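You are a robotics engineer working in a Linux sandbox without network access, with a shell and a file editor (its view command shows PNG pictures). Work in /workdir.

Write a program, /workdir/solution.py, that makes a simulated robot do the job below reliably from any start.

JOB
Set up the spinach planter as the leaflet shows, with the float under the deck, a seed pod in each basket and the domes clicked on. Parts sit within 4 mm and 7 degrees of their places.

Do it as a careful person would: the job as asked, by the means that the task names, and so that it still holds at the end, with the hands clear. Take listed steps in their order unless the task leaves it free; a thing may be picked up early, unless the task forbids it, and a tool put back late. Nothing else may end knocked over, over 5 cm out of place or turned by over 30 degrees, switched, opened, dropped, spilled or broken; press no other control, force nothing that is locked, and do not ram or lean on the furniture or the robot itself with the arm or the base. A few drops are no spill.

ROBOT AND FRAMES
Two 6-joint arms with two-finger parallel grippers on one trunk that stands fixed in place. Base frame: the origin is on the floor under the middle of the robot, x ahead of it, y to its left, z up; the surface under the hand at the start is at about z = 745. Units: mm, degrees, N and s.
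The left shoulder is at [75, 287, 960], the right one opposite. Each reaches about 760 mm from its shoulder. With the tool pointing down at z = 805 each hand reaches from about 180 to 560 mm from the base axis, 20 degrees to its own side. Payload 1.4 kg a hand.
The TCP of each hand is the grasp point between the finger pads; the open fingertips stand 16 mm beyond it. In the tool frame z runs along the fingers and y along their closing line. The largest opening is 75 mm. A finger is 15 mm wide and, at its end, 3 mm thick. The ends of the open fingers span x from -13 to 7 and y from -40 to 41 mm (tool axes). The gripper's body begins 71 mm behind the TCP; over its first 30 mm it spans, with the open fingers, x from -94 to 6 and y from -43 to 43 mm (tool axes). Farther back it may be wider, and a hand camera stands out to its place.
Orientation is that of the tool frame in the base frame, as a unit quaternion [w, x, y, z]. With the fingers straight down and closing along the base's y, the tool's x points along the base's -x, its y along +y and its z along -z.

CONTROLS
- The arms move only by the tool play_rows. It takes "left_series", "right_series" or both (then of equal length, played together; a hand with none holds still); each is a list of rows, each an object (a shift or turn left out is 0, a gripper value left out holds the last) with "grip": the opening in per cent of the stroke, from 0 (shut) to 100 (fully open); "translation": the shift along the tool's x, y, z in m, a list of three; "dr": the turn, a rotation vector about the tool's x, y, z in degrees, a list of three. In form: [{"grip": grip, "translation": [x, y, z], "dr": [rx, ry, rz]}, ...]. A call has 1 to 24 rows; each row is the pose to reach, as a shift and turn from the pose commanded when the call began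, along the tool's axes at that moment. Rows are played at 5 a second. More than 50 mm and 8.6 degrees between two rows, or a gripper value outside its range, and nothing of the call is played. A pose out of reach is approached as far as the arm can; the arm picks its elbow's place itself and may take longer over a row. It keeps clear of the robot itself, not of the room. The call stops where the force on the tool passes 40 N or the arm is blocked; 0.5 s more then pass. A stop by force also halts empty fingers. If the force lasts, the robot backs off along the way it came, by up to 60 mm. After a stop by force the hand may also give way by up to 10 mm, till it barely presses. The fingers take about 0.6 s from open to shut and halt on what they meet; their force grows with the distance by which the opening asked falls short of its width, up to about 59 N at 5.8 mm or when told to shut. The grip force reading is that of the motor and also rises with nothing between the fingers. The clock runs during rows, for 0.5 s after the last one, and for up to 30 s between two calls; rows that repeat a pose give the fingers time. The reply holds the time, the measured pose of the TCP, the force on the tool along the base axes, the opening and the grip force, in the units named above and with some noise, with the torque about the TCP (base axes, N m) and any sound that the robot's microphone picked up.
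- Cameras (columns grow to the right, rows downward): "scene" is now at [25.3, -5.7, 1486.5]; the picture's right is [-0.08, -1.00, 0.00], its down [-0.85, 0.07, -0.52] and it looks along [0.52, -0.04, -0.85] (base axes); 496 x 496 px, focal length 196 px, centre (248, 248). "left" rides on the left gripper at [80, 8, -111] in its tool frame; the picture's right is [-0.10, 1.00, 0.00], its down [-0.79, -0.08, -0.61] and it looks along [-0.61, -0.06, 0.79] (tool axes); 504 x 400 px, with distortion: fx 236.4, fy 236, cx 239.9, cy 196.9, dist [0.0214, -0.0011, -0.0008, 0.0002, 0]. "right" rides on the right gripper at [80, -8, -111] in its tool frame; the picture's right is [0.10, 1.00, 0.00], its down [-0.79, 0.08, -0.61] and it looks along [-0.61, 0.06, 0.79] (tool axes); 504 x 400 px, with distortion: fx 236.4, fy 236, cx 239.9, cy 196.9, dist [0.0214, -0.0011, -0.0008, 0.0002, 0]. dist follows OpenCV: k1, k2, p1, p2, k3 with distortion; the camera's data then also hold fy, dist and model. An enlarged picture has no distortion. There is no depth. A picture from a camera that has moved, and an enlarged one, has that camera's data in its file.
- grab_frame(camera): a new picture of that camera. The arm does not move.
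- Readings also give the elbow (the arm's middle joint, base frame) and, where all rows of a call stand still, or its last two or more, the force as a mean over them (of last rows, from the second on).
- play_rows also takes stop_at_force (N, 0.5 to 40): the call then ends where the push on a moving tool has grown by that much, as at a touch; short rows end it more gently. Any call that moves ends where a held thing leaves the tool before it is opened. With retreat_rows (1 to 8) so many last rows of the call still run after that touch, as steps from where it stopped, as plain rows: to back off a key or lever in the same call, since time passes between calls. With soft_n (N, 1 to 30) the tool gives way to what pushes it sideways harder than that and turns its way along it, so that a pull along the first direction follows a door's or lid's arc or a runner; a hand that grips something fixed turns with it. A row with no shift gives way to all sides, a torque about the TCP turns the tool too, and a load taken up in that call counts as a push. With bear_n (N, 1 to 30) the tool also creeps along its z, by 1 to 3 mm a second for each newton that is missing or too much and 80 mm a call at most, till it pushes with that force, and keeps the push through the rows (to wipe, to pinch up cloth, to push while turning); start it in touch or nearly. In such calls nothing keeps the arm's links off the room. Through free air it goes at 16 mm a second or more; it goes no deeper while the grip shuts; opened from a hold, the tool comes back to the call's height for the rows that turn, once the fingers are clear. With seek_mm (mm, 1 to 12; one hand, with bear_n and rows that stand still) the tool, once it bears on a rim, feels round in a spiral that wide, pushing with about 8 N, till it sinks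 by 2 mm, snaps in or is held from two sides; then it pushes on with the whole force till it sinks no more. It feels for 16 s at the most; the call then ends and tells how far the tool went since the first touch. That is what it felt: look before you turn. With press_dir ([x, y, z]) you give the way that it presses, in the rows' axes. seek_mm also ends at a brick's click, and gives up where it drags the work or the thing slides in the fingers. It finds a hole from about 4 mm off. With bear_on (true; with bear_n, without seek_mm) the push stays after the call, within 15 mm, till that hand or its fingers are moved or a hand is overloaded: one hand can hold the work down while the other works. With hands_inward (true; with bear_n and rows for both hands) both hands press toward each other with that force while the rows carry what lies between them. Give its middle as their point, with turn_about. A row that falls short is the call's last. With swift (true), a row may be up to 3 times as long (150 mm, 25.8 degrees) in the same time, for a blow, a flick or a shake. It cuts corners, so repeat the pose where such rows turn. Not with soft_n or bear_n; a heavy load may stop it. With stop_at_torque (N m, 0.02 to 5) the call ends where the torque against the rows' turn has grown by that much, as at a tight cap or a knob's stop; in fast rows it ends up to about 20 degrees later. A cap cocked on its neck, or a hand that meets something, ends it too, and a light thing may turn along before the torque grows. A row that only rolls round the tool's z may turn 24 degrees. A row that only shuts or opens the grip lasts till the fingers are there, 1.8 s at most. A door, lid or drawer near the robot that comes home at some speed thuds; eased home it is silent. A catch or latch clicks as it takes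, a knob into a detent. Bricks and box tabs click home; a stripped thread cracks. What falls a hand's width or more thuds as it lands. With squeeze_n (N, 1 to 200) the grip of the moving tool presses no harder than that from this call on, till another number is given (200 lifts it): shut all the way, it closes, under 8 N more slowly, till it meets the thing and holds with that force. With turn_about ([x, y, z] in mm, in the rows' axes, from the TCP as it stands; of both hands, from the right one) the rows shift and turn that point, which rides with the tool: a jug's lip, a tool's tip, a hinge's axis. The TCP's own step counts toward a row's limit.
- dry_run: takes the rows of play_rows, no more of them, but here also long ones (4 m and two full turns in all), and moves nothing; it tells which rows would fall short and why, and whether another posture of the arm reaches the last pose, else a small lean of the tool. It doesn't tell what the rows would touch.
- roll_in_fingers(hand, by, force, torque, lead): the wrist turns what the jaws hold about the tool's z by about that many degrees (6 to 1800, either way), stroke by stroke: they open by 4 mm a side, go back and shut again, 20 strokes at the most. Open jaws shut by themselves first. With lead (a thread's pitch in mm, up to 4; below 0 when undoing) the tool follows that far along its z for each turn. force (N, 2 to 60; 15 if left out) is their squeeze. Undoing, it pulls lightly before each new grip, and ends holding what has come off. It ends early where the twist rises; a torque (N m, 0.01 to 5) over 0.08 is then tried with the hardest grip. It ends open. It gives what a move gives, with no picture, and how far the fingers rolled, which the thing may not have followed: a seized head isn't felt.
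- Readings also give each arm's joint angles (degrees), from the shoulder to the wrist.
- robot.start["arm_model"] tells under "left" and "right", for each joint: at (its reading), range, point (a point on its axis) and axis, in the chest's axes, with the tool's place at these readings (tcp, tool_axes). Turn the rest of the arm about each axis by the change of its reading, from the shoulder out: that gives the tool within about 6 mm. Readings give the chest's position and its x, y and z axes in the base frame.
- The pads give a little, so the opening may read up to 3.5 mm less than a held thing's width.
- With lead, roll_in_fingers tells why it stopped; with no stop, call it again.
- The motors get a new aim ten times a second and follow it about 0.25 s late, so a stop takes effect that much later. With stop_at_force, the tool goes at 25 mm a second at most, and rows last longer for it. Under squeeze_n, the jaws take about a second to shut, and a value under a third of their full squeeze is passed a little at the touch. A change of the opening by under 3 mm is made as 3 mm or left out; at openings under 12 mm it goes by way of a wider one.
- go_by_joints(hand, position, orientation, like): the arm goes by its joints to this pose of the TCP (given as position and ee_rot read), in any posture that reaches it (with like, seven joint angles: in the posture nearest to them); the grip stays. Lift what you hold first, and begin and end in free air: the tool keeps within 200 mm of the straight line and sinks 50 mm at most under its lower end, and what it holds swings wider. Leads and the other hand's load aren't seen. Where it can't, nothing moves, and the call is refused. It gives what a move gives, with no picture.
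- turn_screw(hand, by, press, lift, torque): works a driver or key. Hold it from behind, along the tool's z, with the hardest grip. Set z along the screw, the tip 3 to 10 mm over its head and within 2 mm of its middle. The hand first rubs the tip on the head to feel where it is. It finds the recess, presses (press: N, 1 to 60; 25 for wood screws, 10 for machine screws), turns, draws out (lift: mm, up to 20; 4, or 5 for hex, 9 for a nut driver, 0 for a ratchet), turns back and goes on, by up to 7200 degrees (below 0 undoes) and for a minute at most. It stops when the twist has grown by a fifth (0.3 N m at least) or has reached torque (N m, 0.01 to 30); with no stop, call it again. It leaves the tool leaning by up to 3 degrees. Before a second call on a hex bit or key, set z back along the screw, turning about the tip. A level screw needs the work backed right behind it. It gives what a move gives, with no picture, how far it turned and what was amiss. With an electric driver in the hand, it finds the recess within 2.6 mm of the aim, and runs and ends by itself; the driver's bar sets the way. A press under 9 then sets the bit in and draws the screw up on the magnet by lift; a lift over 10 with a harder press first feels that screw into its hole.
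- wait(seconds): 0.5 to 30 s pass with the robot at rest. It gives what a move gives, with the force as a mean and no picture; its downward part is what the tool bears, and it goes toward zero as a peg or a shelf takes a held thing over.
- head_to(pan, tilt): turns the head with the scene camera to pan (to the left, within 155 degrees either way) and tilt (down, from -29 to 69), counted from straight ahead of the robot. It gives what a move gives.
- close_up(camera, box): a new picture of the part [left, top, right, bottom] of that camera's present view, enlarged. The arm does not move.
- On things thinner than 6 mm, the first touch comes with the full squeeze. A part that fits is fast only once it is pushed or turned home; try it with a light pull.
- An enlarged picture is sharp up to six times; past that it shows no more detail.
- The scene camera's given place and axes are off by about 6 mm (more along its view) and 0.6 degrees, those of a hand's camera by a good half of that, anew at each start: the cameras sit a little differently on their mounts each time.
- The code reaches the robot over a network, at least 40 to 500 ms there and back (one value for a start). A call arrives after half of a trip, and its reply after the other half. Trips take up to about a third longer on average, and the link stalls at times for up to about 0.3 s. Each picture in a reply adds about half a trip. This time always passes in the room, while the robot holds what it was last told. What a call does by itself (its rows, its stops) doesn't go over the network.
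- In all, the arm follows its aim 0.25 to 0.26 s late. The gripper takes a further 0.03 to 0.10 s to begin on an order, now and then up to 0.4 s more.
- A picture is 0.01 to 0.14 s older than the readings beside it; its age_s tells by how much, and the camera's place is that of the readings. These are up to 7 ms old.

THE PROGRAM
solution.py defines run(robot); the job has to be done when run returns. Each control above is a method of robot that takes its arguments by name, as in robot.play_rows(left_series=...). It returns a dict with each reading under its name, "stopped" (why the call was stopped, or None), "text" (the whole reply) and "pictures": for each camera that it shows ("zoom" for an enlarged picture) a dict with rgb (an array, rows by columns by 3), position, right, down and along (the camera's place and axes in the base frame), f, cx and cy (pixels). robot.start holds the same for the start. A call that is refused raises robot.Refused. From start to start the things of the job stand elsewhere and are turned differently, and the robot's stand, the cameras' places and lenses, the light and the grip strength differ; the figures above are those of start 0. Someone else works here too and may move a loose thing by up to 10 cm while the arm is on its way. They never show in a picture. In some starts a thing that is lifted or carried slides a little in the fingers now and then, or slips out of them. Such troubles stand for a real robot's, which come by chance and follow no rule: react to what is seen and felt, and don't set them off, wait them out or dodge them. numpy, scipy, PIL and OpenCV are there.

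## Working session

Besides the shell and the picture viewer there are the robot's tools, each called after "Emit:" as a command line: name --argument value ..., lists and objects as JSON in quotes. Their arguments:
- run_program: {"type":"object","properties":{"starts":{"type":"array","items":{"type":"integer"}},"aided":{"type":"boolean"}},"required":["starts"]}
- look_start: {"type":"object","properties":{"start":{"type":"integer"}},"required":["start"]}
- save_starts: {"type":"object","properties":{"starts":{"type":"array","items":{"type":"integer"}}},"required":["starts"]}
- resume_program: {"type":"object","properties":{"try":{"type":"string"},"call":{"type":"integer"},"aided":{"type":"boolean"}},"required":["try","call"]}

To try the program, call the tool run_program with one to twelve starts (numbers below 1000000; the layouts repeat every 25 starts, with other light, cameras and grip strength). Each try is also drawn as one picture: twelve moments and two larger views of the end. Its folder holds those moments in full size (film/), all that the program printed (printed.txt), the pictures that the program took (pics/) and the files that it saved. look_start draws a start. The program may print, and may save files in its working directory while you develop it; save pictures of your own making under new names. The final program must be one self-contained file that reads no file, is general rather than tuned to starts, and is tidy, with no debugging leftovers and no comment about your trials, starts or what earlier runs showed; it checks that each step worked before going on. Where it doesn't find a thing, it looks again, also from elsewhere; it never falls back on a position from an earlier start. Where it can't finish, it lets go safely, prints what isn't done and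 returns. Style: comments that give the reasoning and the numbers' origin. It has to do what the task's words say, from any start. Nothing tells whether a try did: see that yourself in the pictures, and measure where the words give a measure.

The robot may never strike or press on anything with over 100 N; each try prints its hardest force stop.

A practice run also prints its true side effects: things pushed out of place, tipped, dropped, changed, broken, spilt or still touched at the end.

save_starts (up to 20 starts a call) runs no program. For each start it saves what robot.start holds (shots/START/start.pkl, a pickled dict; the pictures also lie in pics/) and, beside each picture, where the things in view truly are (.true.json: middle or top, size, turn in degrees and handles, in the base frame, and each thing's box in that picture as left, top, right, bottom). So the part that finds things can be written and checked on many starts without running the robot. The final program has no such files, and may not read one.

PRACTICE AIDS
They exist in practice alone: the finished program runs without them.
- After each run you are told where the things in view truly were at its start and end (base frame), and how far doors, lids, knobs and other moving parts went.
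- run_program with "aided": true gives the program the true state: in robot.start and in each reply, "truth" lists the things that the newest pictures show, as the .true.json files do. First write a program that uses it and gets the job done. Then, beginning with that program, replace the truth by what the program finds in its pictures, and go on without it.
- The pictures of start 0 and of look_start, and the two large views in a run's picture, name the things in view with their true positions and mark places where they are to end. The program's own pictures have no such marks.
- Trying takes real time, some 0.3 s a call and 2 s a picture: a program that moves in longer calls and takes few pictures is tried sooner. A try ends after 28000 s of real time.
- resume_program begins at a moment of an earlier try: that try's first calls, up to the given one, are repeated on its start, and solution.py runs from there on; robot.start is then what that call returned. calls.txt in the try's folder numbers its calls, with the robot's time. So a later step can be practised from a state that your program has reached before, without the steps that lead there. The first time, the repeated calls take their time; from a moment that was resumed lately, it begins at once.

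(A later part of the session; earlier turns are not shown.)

View /workdir/pics/a.png

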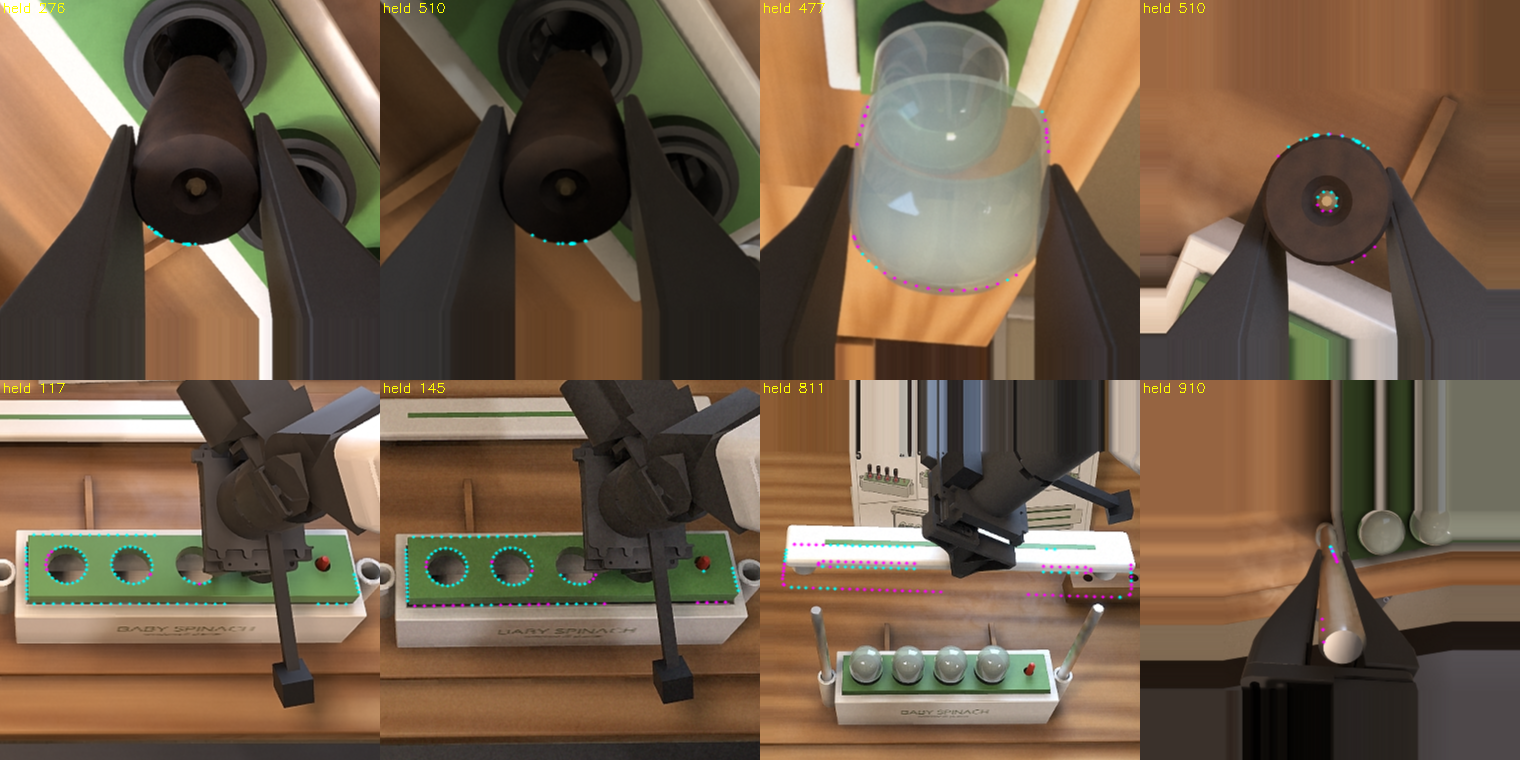

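```bash
cd /workdir && wc src/*.py && cat src/70_job.py
```

```text
   151    693   5098 src/10_geometry.py
   306   2127  15505 src/20_vision.py
   284   2183  14975 src/30_shapes.py
   292   2038  16321 src/40_arm.py
   293   2176  16532 src/50_scene.py
   223   1770  14090 src/55_stock.py
   192   1414  10387 src/60_plan.py
   585   4208  35210 src/70_job.py
  2326  16609 128118 total


# ---------------------------------------------------------------------------
# The job
# ---------------------------------------------------------------------------
ATTEMPTS = 16
# After a part has caught on a rim it is aimed anew, then off to each side in turn, in shares of its play.
DITHER = np.array([(0, 0, 0), (0, 0, 0), (1, 0, 0), (-1, 0, 0), (0, 1, 0), (0, -1, 0)])


class Caught(Trouble):
    """A part did not go down into its seat."""


class Job:
    def __init__(self, robot):
        self.arms = {hand: Arm(robot, hand) for hand in HANDS}
        self.robot, self.scene = robot, None
        self.origin = None  # the pose from which the last part was taken
        self.letdowns = []  # the spots at which picking has failed

    # -- getting about ------------------------------------------------------
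    def travel(self, arm, goal, opening=None, margin=22, park_other=True):
        """Take an arm to these joint angles by a clear route, the other arm out of the way."""
        other = self.arms[OTHER[arm.hand]]
        if park_other:
            self.park(other)
        if not arm.aim_known:
            arm.take_aim()
        way = route(arm, goal, max(opening or 0, arm.opening), self.scene.room(more=other.solids() + other.burden()), margin)
        note("route", arm.hand, len(way), [forward(arm.hand, q)[:3, 3].round() for q in way[1:]]) if arm.held else 0  # dev
        arm.follow(arm.paced(way, 30 if arm.held else 40), opening)

    def park(self, arm):
        arm.local = np.eye(4)
        if abs(arm.q - PARK[arm.hand]).max() > 3:
            self.travel(arm, PARK[arm.hand], margin=35, park_other=False)

    def check(self, seat=None):
        for arm in self.arms.values():
            self.park(arm)
        return self.scene.check(seat)

    # -- getting to know the scene and the arms -----------------------------
    def prepare(self):
        for arm in self.arms.values():
            arm.follow(arm.paced([arm.q, PARK[arm.hand]], 40))
        self.scene = Scene(self.robot)
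        for arm in self.arms.values():
            for _ in range(3):
                if self.calibrate(arm):
                    break
            else:
                raise Trouble(f"the {arm.hand} hand's camera does not show the tank")

    def calibrate(self, arm):
        """Look at the tank from the postures that tell most about the arm's errors, and fit those."""
        scene, tank = self.scene, self.scene.tank
        decks = [thing for thing in scene.loose if thing.shape is DECK]
        target = Group([(TANK, np.eye(4))] + [(DECK, inv(tank) @ deck.pose) for deck in decks])
        middle, room, postures = apply(tank, (40, 0, 50)), scene.room(), []
        arm.forget()
        for roll, side, lean, distance in product((-100, -50, 0, 50, 100), (-30, 0, 30), (-40, -20, 0, 20), (260, 340)):
            R = turn(Z * heading(middle - BASE[arm.hand])) @ turn(vec(side, lean, 0)) @ tool_axes(roll)
            q = inverse(arm.hand, pose(middle - R @ (arm.mount[:3, 3] + distance * unit(vec(-0.25, 0, 1))), R))
            if slack(q) > 3 and room.gaps(arm.balls(q, 75)).min() > 45:
                postures.append((q, arm.sensitivity(q, arm.camera(q), tank)[0] / vec(0.6, 0.6, 0.6, 0.15, 0.15, 0.15)[:, None]))
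        for _ in range(min(11, len(postures))):
            gains = [np.linalg.slogdet(np.eye(6) + J @ arm.covariance @ J.T)[1] - 0.004 * abs(q - arm.q).max() for q, J in postures]
            self.travel(arm, postures.pop(int(np.argmax(gains)))[0], 75, margin=45)
            view, starts = arm.look(), [tank]
            if len(arm.sightings) < 3:
                rolled = [pose(view.eye, turn(view.pose[:3, 2] * roll)) @ shifted(tank, -view.eye) for roll in range(-8, 9, 2)]
                starts = [T for T, _ in sorted((slide(view, target, T, 40, 2) for T in rolled), key=lambda s: -s[1])[:3]]
            prior = np.linalg.inv(4 * arm.doubt(view.angles, tank))
            fit = max((Fit(view, target, tank, prior, T, (8, 6, 4, 2.5, 2, 2)) for T in starts), key=lambda f: f.count)
            note("calib", arm.hand, fit.count, round(fit.support, 2), round(fit.weakest, 2), gap(tank, fit.pose))  # dev
            if fit.support > 0.7:
                arm.learn(view, fit, tank)
            if len(arm.sightings) == 7:
                break
        # All this is void if someone has moved the tank or the deck meanwhile.
        self.check()
        scene.survey()
        moves = [gap(tank, scene.tank)] + [gap(deck.pose, scene.last_seen[DECK]) for deck in decks]
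        note(arm.errors, moves)  # dev
        return len(arm.sightings) >= 5 and all(norm(move[:3]) < 1.5 for move in moves)

    # -- looking ------------------------------------------------------------
    def find_again(self, arm, thing):
        """The part as the hand camera shows it now; its neighbours are listed anew as well."""
        scene, shape, found = self.scene, thing.shape, []
        long = shape in (DECK, BAR, POST)
        view = arm.look(None if long else thing.middle + corners((-60, -60, 0), (60, 60, 1)), 0)
        if not long or shape is POST and thing.pose[2, 2] < 0.5:
            found = scene.search(view, thing)
        same = [t for t, quality in found if t.shape is shape and quality > 0.55 + norm(t.middle - thing.middle) / 400]
        same.sort(key=lambda t: norm(t.middle - thing.middle))
        if not same:  # what is long, or has no wood behind it, is found by its edges alone
            view.blockers = scene.solids(without=[thing])
            in_holder = Room(scene.holder.solids).gaps(balls_at(thing.pose, shape.balls))[0] < -3
            prior = spread((1.5, 1.5, 1), (2, 2, 1)) if in_holder else spread((8, 8, 1.5), (0.5, 1, 2) if long else 2)
            start = thing.pose if long else slide(view, shape, thing.pose, 12 * view.scale(thing.middle))[0]
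            fit = Fit(view, shape, thing.pose, prior, start, (8, 6, 4, 2.5, 2))
            note("edges", shape.name, round(fit.support, 2), round(fit.weakest, 2), fit.count, gap(thing.pose, fit.pose), off_truth(shape, fit.pose))  # dev
            same = [Thing(shape, fit.pose)] * (fit.weakest > (0.35 if long else 0.55))
        keep("again", view, shape, same[0].pose if same else thing.pose, arm)  # dev
        note("again", [(round(q, 2), off_truth(t.shape, t.pose)) for t, q in found])  # dev
        if not same:
            raise Trouble(f"the {shape.name} is not where it was seen")
        scene.loose.remove(thing)
        for neighbour in [t for t, quality in found if quality > 0.8] + same[:1]:
            scene.merge(neighbour)
        return same[0]

    def still_there(self, arm, thing):
        """A last look from close by, as someone may have moved the part."""
        view = arm.look(thing.points if thing.shape not in (DECK, BAR, POST) else None)
        view.blockers = self.scene.solids(without=[thing])
        fit = Fit(view, thing.shape, thing.pose, spread(1.5, 1.5 if thing.shape is not POST else 0.5), reaches=(8, 5, 3, 2))
        keep("close", view, thing.shape, fit.pose, arm)  # dev
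        note("close", round(fit.support, 2), round(fit.weakest, 2), fit.count, round(fit.surprise, 1), gap(thing.pose, fit.pose), off_truth(thing.shape, fit.pose))  # dev
        if fit.support < 0.45:
            raise Trouble(f"the {thing.shape.name} is no longer under the hand")

    def see_held(self, arm, view, error):
        """Refit the held part's pose in the fingers; `error` is how well the view knows the tool, in mm.

        Mostly the part is where it was gripped, and the picture adds little. It is taken to have
        slid or swung between the pads only if its edges fit clearly better so.
        """
        shape, tool = arm.held.shape, arm.tool
        expected, axes, pad = tool @ arm.held.pose, np.kron(np.eye(2), tool[:3, :3]), tool @ pose(PAD)
        still = axes @ arm.held_doubt @ axes.T + np.linalg.inv(spread(error, error / 5))
        depth = depth_doubt(view, expected[:3, 3])
        fit = best = Fit(view, shape, expected, np.linalg.inv(still + depth), reaches=(5, 3, 2, 2))
        starts, reach = [expected], 1
        if fit.weakest < 0.5:
            coarse, reach = view.coarse(pad[:3, 3], 1.0), 2
            swung = [pad @ pose(R=turn(Y * degrees)) @ inv(pad) @ expected for degrees in range(-40, 41, 4)]
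            tried = sorted((slide(coarse, shape, T, 14 * coarse.scale(pad[:3, 3])) for T in swung), key=lambda s: -s[1])
            starts += [T for T, _ in tried[:3]]
        slid = still + reach ** 2 * np.linalg.inv(spread_about(pad, expected, (5, 1, 5), (3, 8, 3)))
        other = max((Fit(view, shape, expected, np.linalg.inv(slid + depth), T, (14, 10, 6, 4, 2.5, 2)[2 * (T is not expected):])
                     for T in starts), key=lambda f: f.support + f.weakest - f.surprise / 100)
        note("held", round(fit.support, 2), round(fit.weakest, 2), fit.count, round(fit.surprise, 1), gap(expected, fit.pose), "slid", round(other.support, 2), round(other.weakest, 2), gap(expected, other.pose), off_truth(shape, fit.pose))  # dev
        if other.support + other.weakest > fit.support + fit.weakest + 0.3 or fit.surprise > 25:
            best = other
            note("TAKEN as slid", off_truth(shape, best.pose))  # dev
        keep("held", view, shape, best.pose, arm)  # dev
        if best.support > 0.5:
            T, doubt = best.with_doubt(still if best is fit else slid, UNMODELLED + depth)
            arm.held, arm.held_doubt = Thing(shape, inv(tool) @ T), axes.T @ doubt @ axes

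    def glance_at_held(self, arm):
        """By the hand's own camera. Only the edges that show against the wood are trusted."""
        view = arm.look(apply(arm.tool, arm.held.points))
        view.fingers += self.scene.solids() if arm.held.shape not in (DECK, BAR) else []
        self.see_held(arm, view, 0.3)

    def take_bearings(self, arm):
        """The calibration leaves up to 3 mm. The hand camera's sight of the planter removes that, for this posture."""
        view, tank = arm.look(), self.scene.tank
        view.blockers, doubt = arm.burden(), 4 * arm.doubt(view.angles, tank)
        fit = Fit(view, self.scene.planter(), tank, np.linalg.inv(doubt), reaches=(8, 6, 4, 2.5, 2))
        keep("bearings", view, TANK, fit.pose, arm)  # dev
        before = arm.tool @ pose(PAD)  # dev
        if fit.support > 0.65 and fit.count > 40:
            arm.local = tank @ inv(fit.with_doubt(doubt, depth_doubt(view, apply(arm.tool, PAD), 0.004))[0]) @ arm.local
        note("bearings", round(fit.support, 2), round(fit.weakest, 2), fit.count, gap(before, arm.tool @ pose(PAD)), arm.held and off_truth(arm.held.shape, arm.tool @ arm.held.pose))  # dev

    def oversee(self, arm):
        """By the scene camera: how far the tank has been moved, and where a long part is beside it."""
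        view = self.scene.tank_view(np.vstack([solid.points for solid in arm.burden()] + [arm.tool[:3, 3]]))
        view.blockers = arm.solids() + arm.burden()
        moved = self.scene.find_tank(view)
        if arm.held and arm.held.shape in (DECK, BAR):
            view.blockers, view.fingers = self.scene.assembly(TANK.walls), arm.solids()
            self.see_held(arm, view, 0.7)
        elif arm.held:  # dev
            view.blockers, view.fingers = self.scene.assembly(), arm.solids()  # dev
            keep("over", view, arm.held.shape, arm.tool @ arm.held.pose, arm)  # dev
        return moved

    # -- picking ------------------------------------------------------------
    def plan(self, seat, things, gently=True):
        """The best (arm, thing, grasp, stance) for bringing one of these things to a seat.

        If there is none, the fingers may push the small parts beside it out of their way.
        """
        scene, grasps, best, limit = self.scene, grasps_of(seat.shape), None, np.inf
        small = [] if gently else [thing for thing in scene.loose if thing.shape in (BASKET, POD, DOME)]
        places = {hand: placing(arm, seat, scene.tank, grasps, scene.room()) for hand, arm in self.arms.items()}
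        picks = [(arm, thing, picking(arm, thing, grasps, scene.room(without=small + [thing])))
                 for arm in self.arms.values() for thing in things]
        for arm, thing, pick in picks:
            limit, i = best_grasp(pick, places[arm.hand], limit)
            if i is not None:
                best = arm, thing, grasps[i], pick.best(i)
        # A part that lies the wrong way up for both hands is passed from one to the other. Which height
        # the first hand takes decides whether the second has room, so each height is tried.
        own, heights = np.array([g.cost for g in grasps]) / 2 + 8, np.round([apply(g.pose, PAD)[2] / 8 for g in grasps])
        for arm, thing, pick in picks if isinstance(seat.shape, Lathe) and limit > 14 else ():
            for height in np.unique(heights):
                order = [i for i in np.argsort(own + pick.bounds.min(1)) if heights[i] == height][:20]
                for i in sorted(order, key=lambda i: own[i] + pick.best(i).cost)[:2]:
                    first = own[i] + pick.best(i).cost
                    for cost, _ in second_grasps(grasps[i], places[OTHER[arm.hand]])[:1] if first < limit else ():
                        if first + cost < limit:
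                            limit, best = first + cost, (arm, thing, grasps[i], pick.best(i))
        if best is None and gently:
            return self.plan(seat, things, False)
        if best is None:
            raise Trouble(f"no way to bring a {seat.shape.name} to its place")
        note("plan", best[0].hand, round(limit, 1), best[1].middle, "tilt", round(angle(best[1].pose[:3, 2], Z)), "q", best[0].roughly(best[3].tool).round(), best[3].opening, "hold", apply(best[2].pose, PAD), round(angle(best[2].pose[:3, 2], -Z)))  # dev
        return best

    def candidates(self, shape):
        """The parts of one kind that have let the hand down least often."""
        things = [thing for thing in self.scene.loose if thing.shape is shape]
        counts = [sum(norm(spot - thing.middle) < 15 for spot in self.letdowns) for thing in things]
        if not things or min(counts) >= 3:
            self.sweep(shape)
            things = [thing for thing in self.scene.loose if thing.shape is shape]
            counts = [sum(norm(spot - thing.middle) < 15 for spot in self.letdowns) for thing in things]
        if not things:
            raise Trouble(f"no {shape.name} is in sight")
        return [thing for thing, count in zip(things, counts) if count == min(counts)]

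    def sweep(self, shape):
        """Look for a part with the hand cameras, from all over the bench."""
        scene, known = self.scene, [thing.middle for thing in self.scene.loose]
< truncated lines 243-334 >
...eld.pose @ pose(R=T[:3, :3].T))
        return T[2, 3], stance.opening

    def tool_for(self, arm, T):
        """The tool's pose that puts the held part at T in the tank's frame."""
        return self.scene.tank @ T @ inv(arm.held.pose)

    def lookout(self, arm, seat):
        """A posture beside the seat at which the held part shows against wood; rather behind the tank,
        where a part that slips out stays on the bench."""
        options, room, assembly = [], self.scene.room(), self.scene.assembly()
        for aside, up in product((60, 80, 105, -60, -80, 0), (HOVER, HOVER + 20)):
            tool = self.tool_for(arm, shifted(seat.gates[0], (aside, 0, up)))
            q = arm.roughly(tool)
            if slack(q) > 2 and room.gaps(arm.balls(q, arm.opening)).min() > 10:
                eye, points = apply(tool, arm.mount[:3, 3]), apply(tool @ arm.held.pose, arm.held.shape.balls[:, :3])
                behind = np.any([solid.hides(eye, 3 * points - 2 * eye) for solid in assembly], 0).mean()
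                options.append((4 * behind + abs(aside) / 100 + (aside < 0) + up / 50 + strain(q) / 2, tool))
        return arm.solve(min(options, key=lambda o: o[0])[1] if options else self.tool_for(arm, shifted(seat.gates[0], HOVER * Z)))

    def miss(self, arm, T):
        """By how much the ends of the held part lie beside and above where pose T has them."""
        ends = arm.held.shape.ends
        off = apply(inv(self.scene.tank) @ arm.tool @ arm.held.pose, ends) - apply(T, ends)
        return np.hypot(off[:, 0], off[:, 1]).max(), off[:, 2].max()

    def lower(self, arm, T):
        """Returns by how much the part stays above T. The soft arm stops short where it catches."""
        arm.glide(self.tool_for(arm, T), speed=6)
        if arm.held.shape in (DECK, BAR):  # a long part swings in the fingers instead
            self.oversee(arm)
        note("lower", np.round(self.miss(arm, T), 1), arm.reply[arm.hand + "_force"], off_truth(arm.held.shape, arm.tool @ arm.held.pose))  # dev
        return self.miss(arm, T)[1]

    def lower_home(self, arm, T, play):
        short = self.lower(arm, T)
        if short > 4.5 or self.miss(arm, T)[0] > play + 4:
            raise Caught(f"the {arm.held.shape.name} ended {short:.0f} mm above and {self.miss(arm, T)[0]:.0f} mm beside its place")

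    def wiggle(self, arm, T):
        """Two small circles, bearing on the rim with 2 or 3 N: the part drops in from 3 mm off."""
        steps = np.arange(19)
        radii = 4 * np.minimum(1, np.minimum(steps + 1, steps[::-1]) / 3)
        arm.follow([arm.solve(self.tool_for(arm, shifted(T, turn(Z * 40 * k) @ X * r))) for k, r in zip(steps, radii)])
        note("wiggled", np.round(self.miss(arm, T), 1), off_truth(arm.held.shape, arm.tool @ arm.held.pose))  # dev

    def line_up(self, arm, seat, gate):
        long = seat.shape in (DECK, BAR)
        tolerance = vec(seat.play / 2, seat.play / 2, 2, 0.6 if long else 1, 1, 0.3 if long else 5)
        for _ in range(3):
            arm.settle(self.tool_for(arm, gate), arm.held.pose[:3, 3], tolerance)
            moved = self.oversee(arm)
            note("lined", np.round(self.miss(arm, gate), 1), round(moved, 1))  # dev
            if moved > 8:
                raise Trouble("the tank has been moved")
            if not 0.7 * seat.play < self.miss(arm, gate)[0] < 8:
                break
        if self.miss(arm, gate)[0] > seat.play + 2 or self.miss(arm, gate)[1] > 5:
            raise Trouble(f"the {seat.shape.name} does not come into line")

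    def place(self, arm, seat, aside):
        if not self.orient(arm, seat):
            if not isinstance(seat.shape, Lathe):
                raise Trouble(f"the {seat.shape.name} sits askew in the fingers")
            arm = self.hand_over(arm, seat)
            self.orient(arm, seat)
        self.travel(arm, self.lookout(arm, seat))
        self.glance_at_held(arm)
        self.oversee(arm)
        way = self.orient(arm, seat)
        if not way:
            raise Trouble(f"the {seat.shape.name} sits askew in the fingers")
        note("place", "q", arm.q.round(), way)  # dev
        gates = [shifted(gate, aside) for gate in seat.gates]
        self.travel(arm, arm.solve(self.tool_for(arm, shifted(gates[0], HOVER * Z))), margin=8)
        arm.glide(self.tool_for(arm, gates[0]), speed=8)
        if seat.shape not in (DECK, BAR):  # these hide the tank from the hand camera
            self.take_bearings(arm)
        self.line_up(arm, seat, gates[0])
        for above, gate in zip(gates, gates[1:]):
            self.lower_home(arm, shifted(above, (gate - above)[2, 3] * Z), seat.play)
            self.line_up(arm, seat, gate)
        goal, (drop, opening) = shifted(seat.pose, aside), way
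        if seat.rim:
            past = shifted(goal, max(seat.rim - 6, drop) * Z)
            if self.lower(arm, past) > 3:
                self.wiggle(arm, past)
            if seat.rim - 14 > drop:
                self.lower_home(arm, shifted(goal, (seat.rim - 14) * Z), seat.play)
        self.lower_home(arm, shifted(goal, drop * Z), seat.play)
        self.let_go(arm, opening)

    def let_go(self, arm, opening):
        """The fingers first open just a little, so that a part that was under strain stays between them."""
        self.scene.last_seen[arm.held.shape], arm.held = arm.tool @ arm.held.pose, None
        arm.grip(min(arm.opening + 5, opening), opening)
        arm.glide(backed(arm.tool, STANDOFF))

    def click_home(self, seat):
        """Press a dome down with shut fingertips till it clicks. That takes about 15 N."""
        scene, top = self.scene, seat.shape.height * Z
        # At a lean of 10 degrees the push runs through the wrist's axis. The lower corner of the tips touches.
        tips = [grasp_at(top, tool_axes(0, lean), 0, abs(lean - 10) / 15, TIP) for lean in range(5, 41, 5)]
        room = scene.room()
        choices = [(tip.cost + stances.best(i).cost, arm, stances.best(i).tool) for arm in self.arms.values()
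                   for stances in [Stances(arm, DOME, scene.tank @ seat.pose, tips, room, 20, [(3, 0, 0)])] for i, tip in enumerate(tips)]
        _, arm, tool = min(choices, key=lambda choice: choice[0])
        if tool is None:
            raise Trouble("no way to press the dome")
        tool = inv(scene.tank) @ shifted(tool, -3 * Z)
        self.travel(arm, arm.solve(scene.tank @ shifted(tool, 25 * Z)), 0)
        if self.oversee(arm) > 8:
            raise Trouble("the tank has been moved")
        self.take_bearings(arm)
        tool, clicks = scene.tank @ tool, arm.clicks
        arm.glide(shifted(tool, 6 * Z), speed=8)
        arm.settle(shifted(tool, 6 * Z), TIP, vec(1.5, 1.5, 2, 3, 3, 5))
        arm.glide(shifted(tool, -4 * Z), speed=5)
        note("touch", arm.hand, arm.q.round(), gap(tool @ pose(TIP), arm.tool @ pose(TIP)))  # dev
        q = arm.solve(shifted(tool, -2 * Z))
        for forces in ((4, 8, 12, 15), (18,), (21,), (24,), (27,)):
            arm.follow([q] * len(forces), push=forces)
            note("push", forces[-1], gap(tool @ pose(TIP), arm.tool @ pose(TIP)), arm.reply[arm.hand + "_force"], off_truth(seat.shape, scene.tank @ seat.pose))  # dev
            if arm.clicks > clicks:
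                break
        arm.follow([q] * 3, push=np.array([2, 1, 0]) * forces[-1] / 3, rest=0)
        arm.glide(shifted(tool, 25 * Z))

    def lift_off(self, seat):
        """Take a dome that does not click off its basket and set it down. The pod keeps it near its seat."""
        scene = self.scene
        arm, _, grasp, stance = self.plan(seat, [Thing(DOME, scene.tank @ shifted(seat.pose, 3 * Z))])
        self.travel(arm, arm.solve(backed(stance.tool, STANDOFF)), stance.opening)
        if self.oversee(arm) > 3:
            raise Trouble("the tank has been moved")
        self.take(arm, DOME, grasp, stance.tool)
        arm.glide(shifted(stance.tool, 35 * Z), speed=6)
        self.origin = scene.tank @ pose((100, seat.pose[1, 3], 0))
        self.put_down(arm)

    # -- when things go wrong -----------------------------------------------
    def draw_back(self):
        """Free the hands: empty ones back along the fingers, one that holds a part upwards."""
        for arm in sorted(self.arms.values(), key=lambda arm: bool(arm.held)):
            if abs(arm.q - PARK[arm.hand]).max() > 3:
                if not arm.held and arm.opening > 3 and arm.reply[arm.hand + "_gripper_force"] > 4:
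                    arm.grip(arm.opening + 14)
                up = rise_of(Thing(arm.held.shape, arm.tool @ arm.held.pose), self.scene.room()) if arm.held else 0
                goals = [shifted(arm.tool, up * Z)] * bool(up) + [backed(arm.tool, mm) for mm in (50, 25)]
                for goal in [goal for goal in goals if slack(arm.roughly(goal)) > 0][:1]:
                    arm.glide(goal, speed=8)

    def put_down(self, arm):
        """Set the held part back where it came from, or on the nearest free spot of the board."""
        scene, shape, room = self.scene, arm.held.shape, self.scene.room()
        arm.local = np.eye(4)
        axes = [self.origin[:3, :3]] if shape in (DECK, BAR) else [
            turn(Z * yaw) @ turn(Y * tilt) for tilt in POSTURES[shape][shape is POST:] for yaw in range(0, 360, 45 if tilt % 180 else 360)]
        spots = apply(scene.board.pose, [(x, y, 0) for x in range(-90, 131, 55) for y in range(-330, 331, 55)])
        poses = [pose(spot - R @ shape.middle * (1, 1, 0) - (shape.balls[:, :3] @ R[2] - shape.balls[:, 3]).min() * Z, R)
                 for spot in sorted(spots, key=lambda spot: norm(spot - self.origin[:3, 3])) for R in axes]
        for T in [self.origin] + poses:
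            if room.gaps(balls_at(T, shape.balls))[2:].min() > (2 if T is self.origin else 25):
                spot = Seat(shape, inv(scene.tank) @ T, [inv(scene.tank) @ shifted(T, 15 * Z)], 5, (2, 5, 8))
                way = self.orient(arm, spot)
                if way:
                    self.travel(arm, arm.solve(self.tool_for(arm, shifted(spot.gates[0], HOVER * Z))))
                    arm.glide(self.tool_for(arm, shifted(spot.pose, way[0] * Z)), speed=6)
                    return self.let_go(arm, way[1])
        raise Trouble(f"no free spot for the {shape.name}")

    # -- the leaflet's steps ------------------------------------------------
    def seats(self):
        """The seats in the leaflet's order. Each is worked out from how the parts before it have come to sit."""
        def seat(shape, T, heights, play, drops, rim=None):
            return Seat(shape, T, [shifted(T, height * Z) for height in heights], play, drops, rim)

        def fitted(shape):
            return [thing.pose for thing in self.scene.fitted if thing.shape is shape]

        yield seat(FLOAT, pose((0, FLOAT_Y, FLOOR_Z)), (70, 16), 2.5, (2, 4, 7), 13)
        # The deck goes over the float's rod first, wherever that stands, and then into the tank's rim.
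        rod = apply(fitted(FLOAT)[0], FLOAT.height * Z) - FLOAT_Y * Y
        yield Seat(DECK, pose(LEDGE_Z * Z), [pose(rod + 4 * Z), pose((0, 0, TANK_HEIGHT + 4))], 1.4, (0, 3), 8)
        # Each arm fills the row from its far end, so that it need not reach over what is there.
        holes = [level(fitted(DECK)[0] @ pose(y * Y), 0) for y in HOLES_Y]
        for T in holes[::-1]:
            yield seat(BASKET, shifted(T, BASKET_Z * Z), (44,), 4, (3, 5, 7, 9))
        for T in holes[::-1]:
            yield seat(POD, shifted(T, POD_Z * Z), (55,), 4, (4, 7, 10, 13, 17, 22))
        for T in holes:
            yield seat(DOME, shifted(T, DOME_Z * Z), (22, 10), 2.2, (-2,), 5.6)
        for y in (SOCKET_Y, -SOCKET_Y):
            yield seat(POST, pose((0, y, POST_Z)), (55,), 1.7, (2, 5), 50)
        left, right = (apply(T, POST.height * Z) for T in fitted(POST))
        yield seat(BAR, pose((left + right) / 2 * (1, 1, 0) + BAR_Z * Z, turn(Z * (heading(left - right) - 90))), (29,), 1.5, (2, 5))

    def carrier(self):
        return next((arm for arm in self.arms.values() if arm.held), None)

    def clicks(self):
        return sum(arm.clicks for arm in self.arms.values())

    def aim(self, seat, caught):
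        """How far beside its seat a part is aimed: a dome at its basket, and any part by turns."""
        under = [thing.pose - seat.pose for thing in self.scene.fitted if thing.shape is BASKET and seat.shape is DOME]
        return seat.play * DITHER[caught % len(DITHER)] + min([D[:3, 3] * (1, 1, 0) for D in under], key=norm, default=0)

    def fill(self, seat):
        """Bring a part into its seat and see that it is there, taking what happens as it comes."""
        caught, failures, presses, clicks, upset = 0, 0, 0, self.clicks(), False
        for _ in range(ATTEMPTS):
            try:
                if upset:
                    self.draw_back()
                upset = False
                if not self.carrier():
                    thing, failures = self.check(seat), 0
                    if thing and (seat.shape is not DOME or self.clicks() > clicks):
                        return self.scene.accept(thing)
                    if thing:
                        presses += 1
                        self.click_home(seat) if presses % 3 else self.lift_off(seat)
                        continue
                    self.scene.survey()
                    self.pick(seat)
                    clicks = self.clicks()
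                if failures < (6 if seat.shape is POST else 4):
                    self.place(self.carrier(), seat, self.aim(seat, caught))
                else:  # a new grip may go better
                    self.put_down(self.carrier())
            except (Trouble, ValueError) as trouble:
                print(f"{trouble}; trying again")
                dev_trace(trouble)  # dev
                caught, failures, upset = caught + isinstance(trouble, Caught), failures + 1, True
        raise Trouble(f"a {seat.shape.name} is still not in its place")

    def give_up(self):
        """Leave nothing in the fingers and the hands clear, as far as that can be done."""
        steps = [self.draw_back] + [lambda arm=arm: self.put_down(arm) for arm in self.arms.values() if arm.held]
        for step in steps + [lambda arm=arm: self.park(arm) for arm in self.arms.values()]:
            try:
                step()
            except Trouble as trouble:
                print(trouble)


def run(robot):
    job = Job(robot)
    try:
        dev_start(job) or job.prepare()  # dev
        job.prepare()  # final
        for seat in job.seats():
            if dev_skip(job, seat):  # dev
                continue  # dev
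            job.fill(seat)
        print("The planter is set up.")
    except Trouble as trouble:
        print(f"Giving up: {trouble}.")
        print("Not done:", ", ".join(shape.name for shape in job.scene.wanted) if job.scene else "everything")
        if job.scene:
            job.give_up()
```

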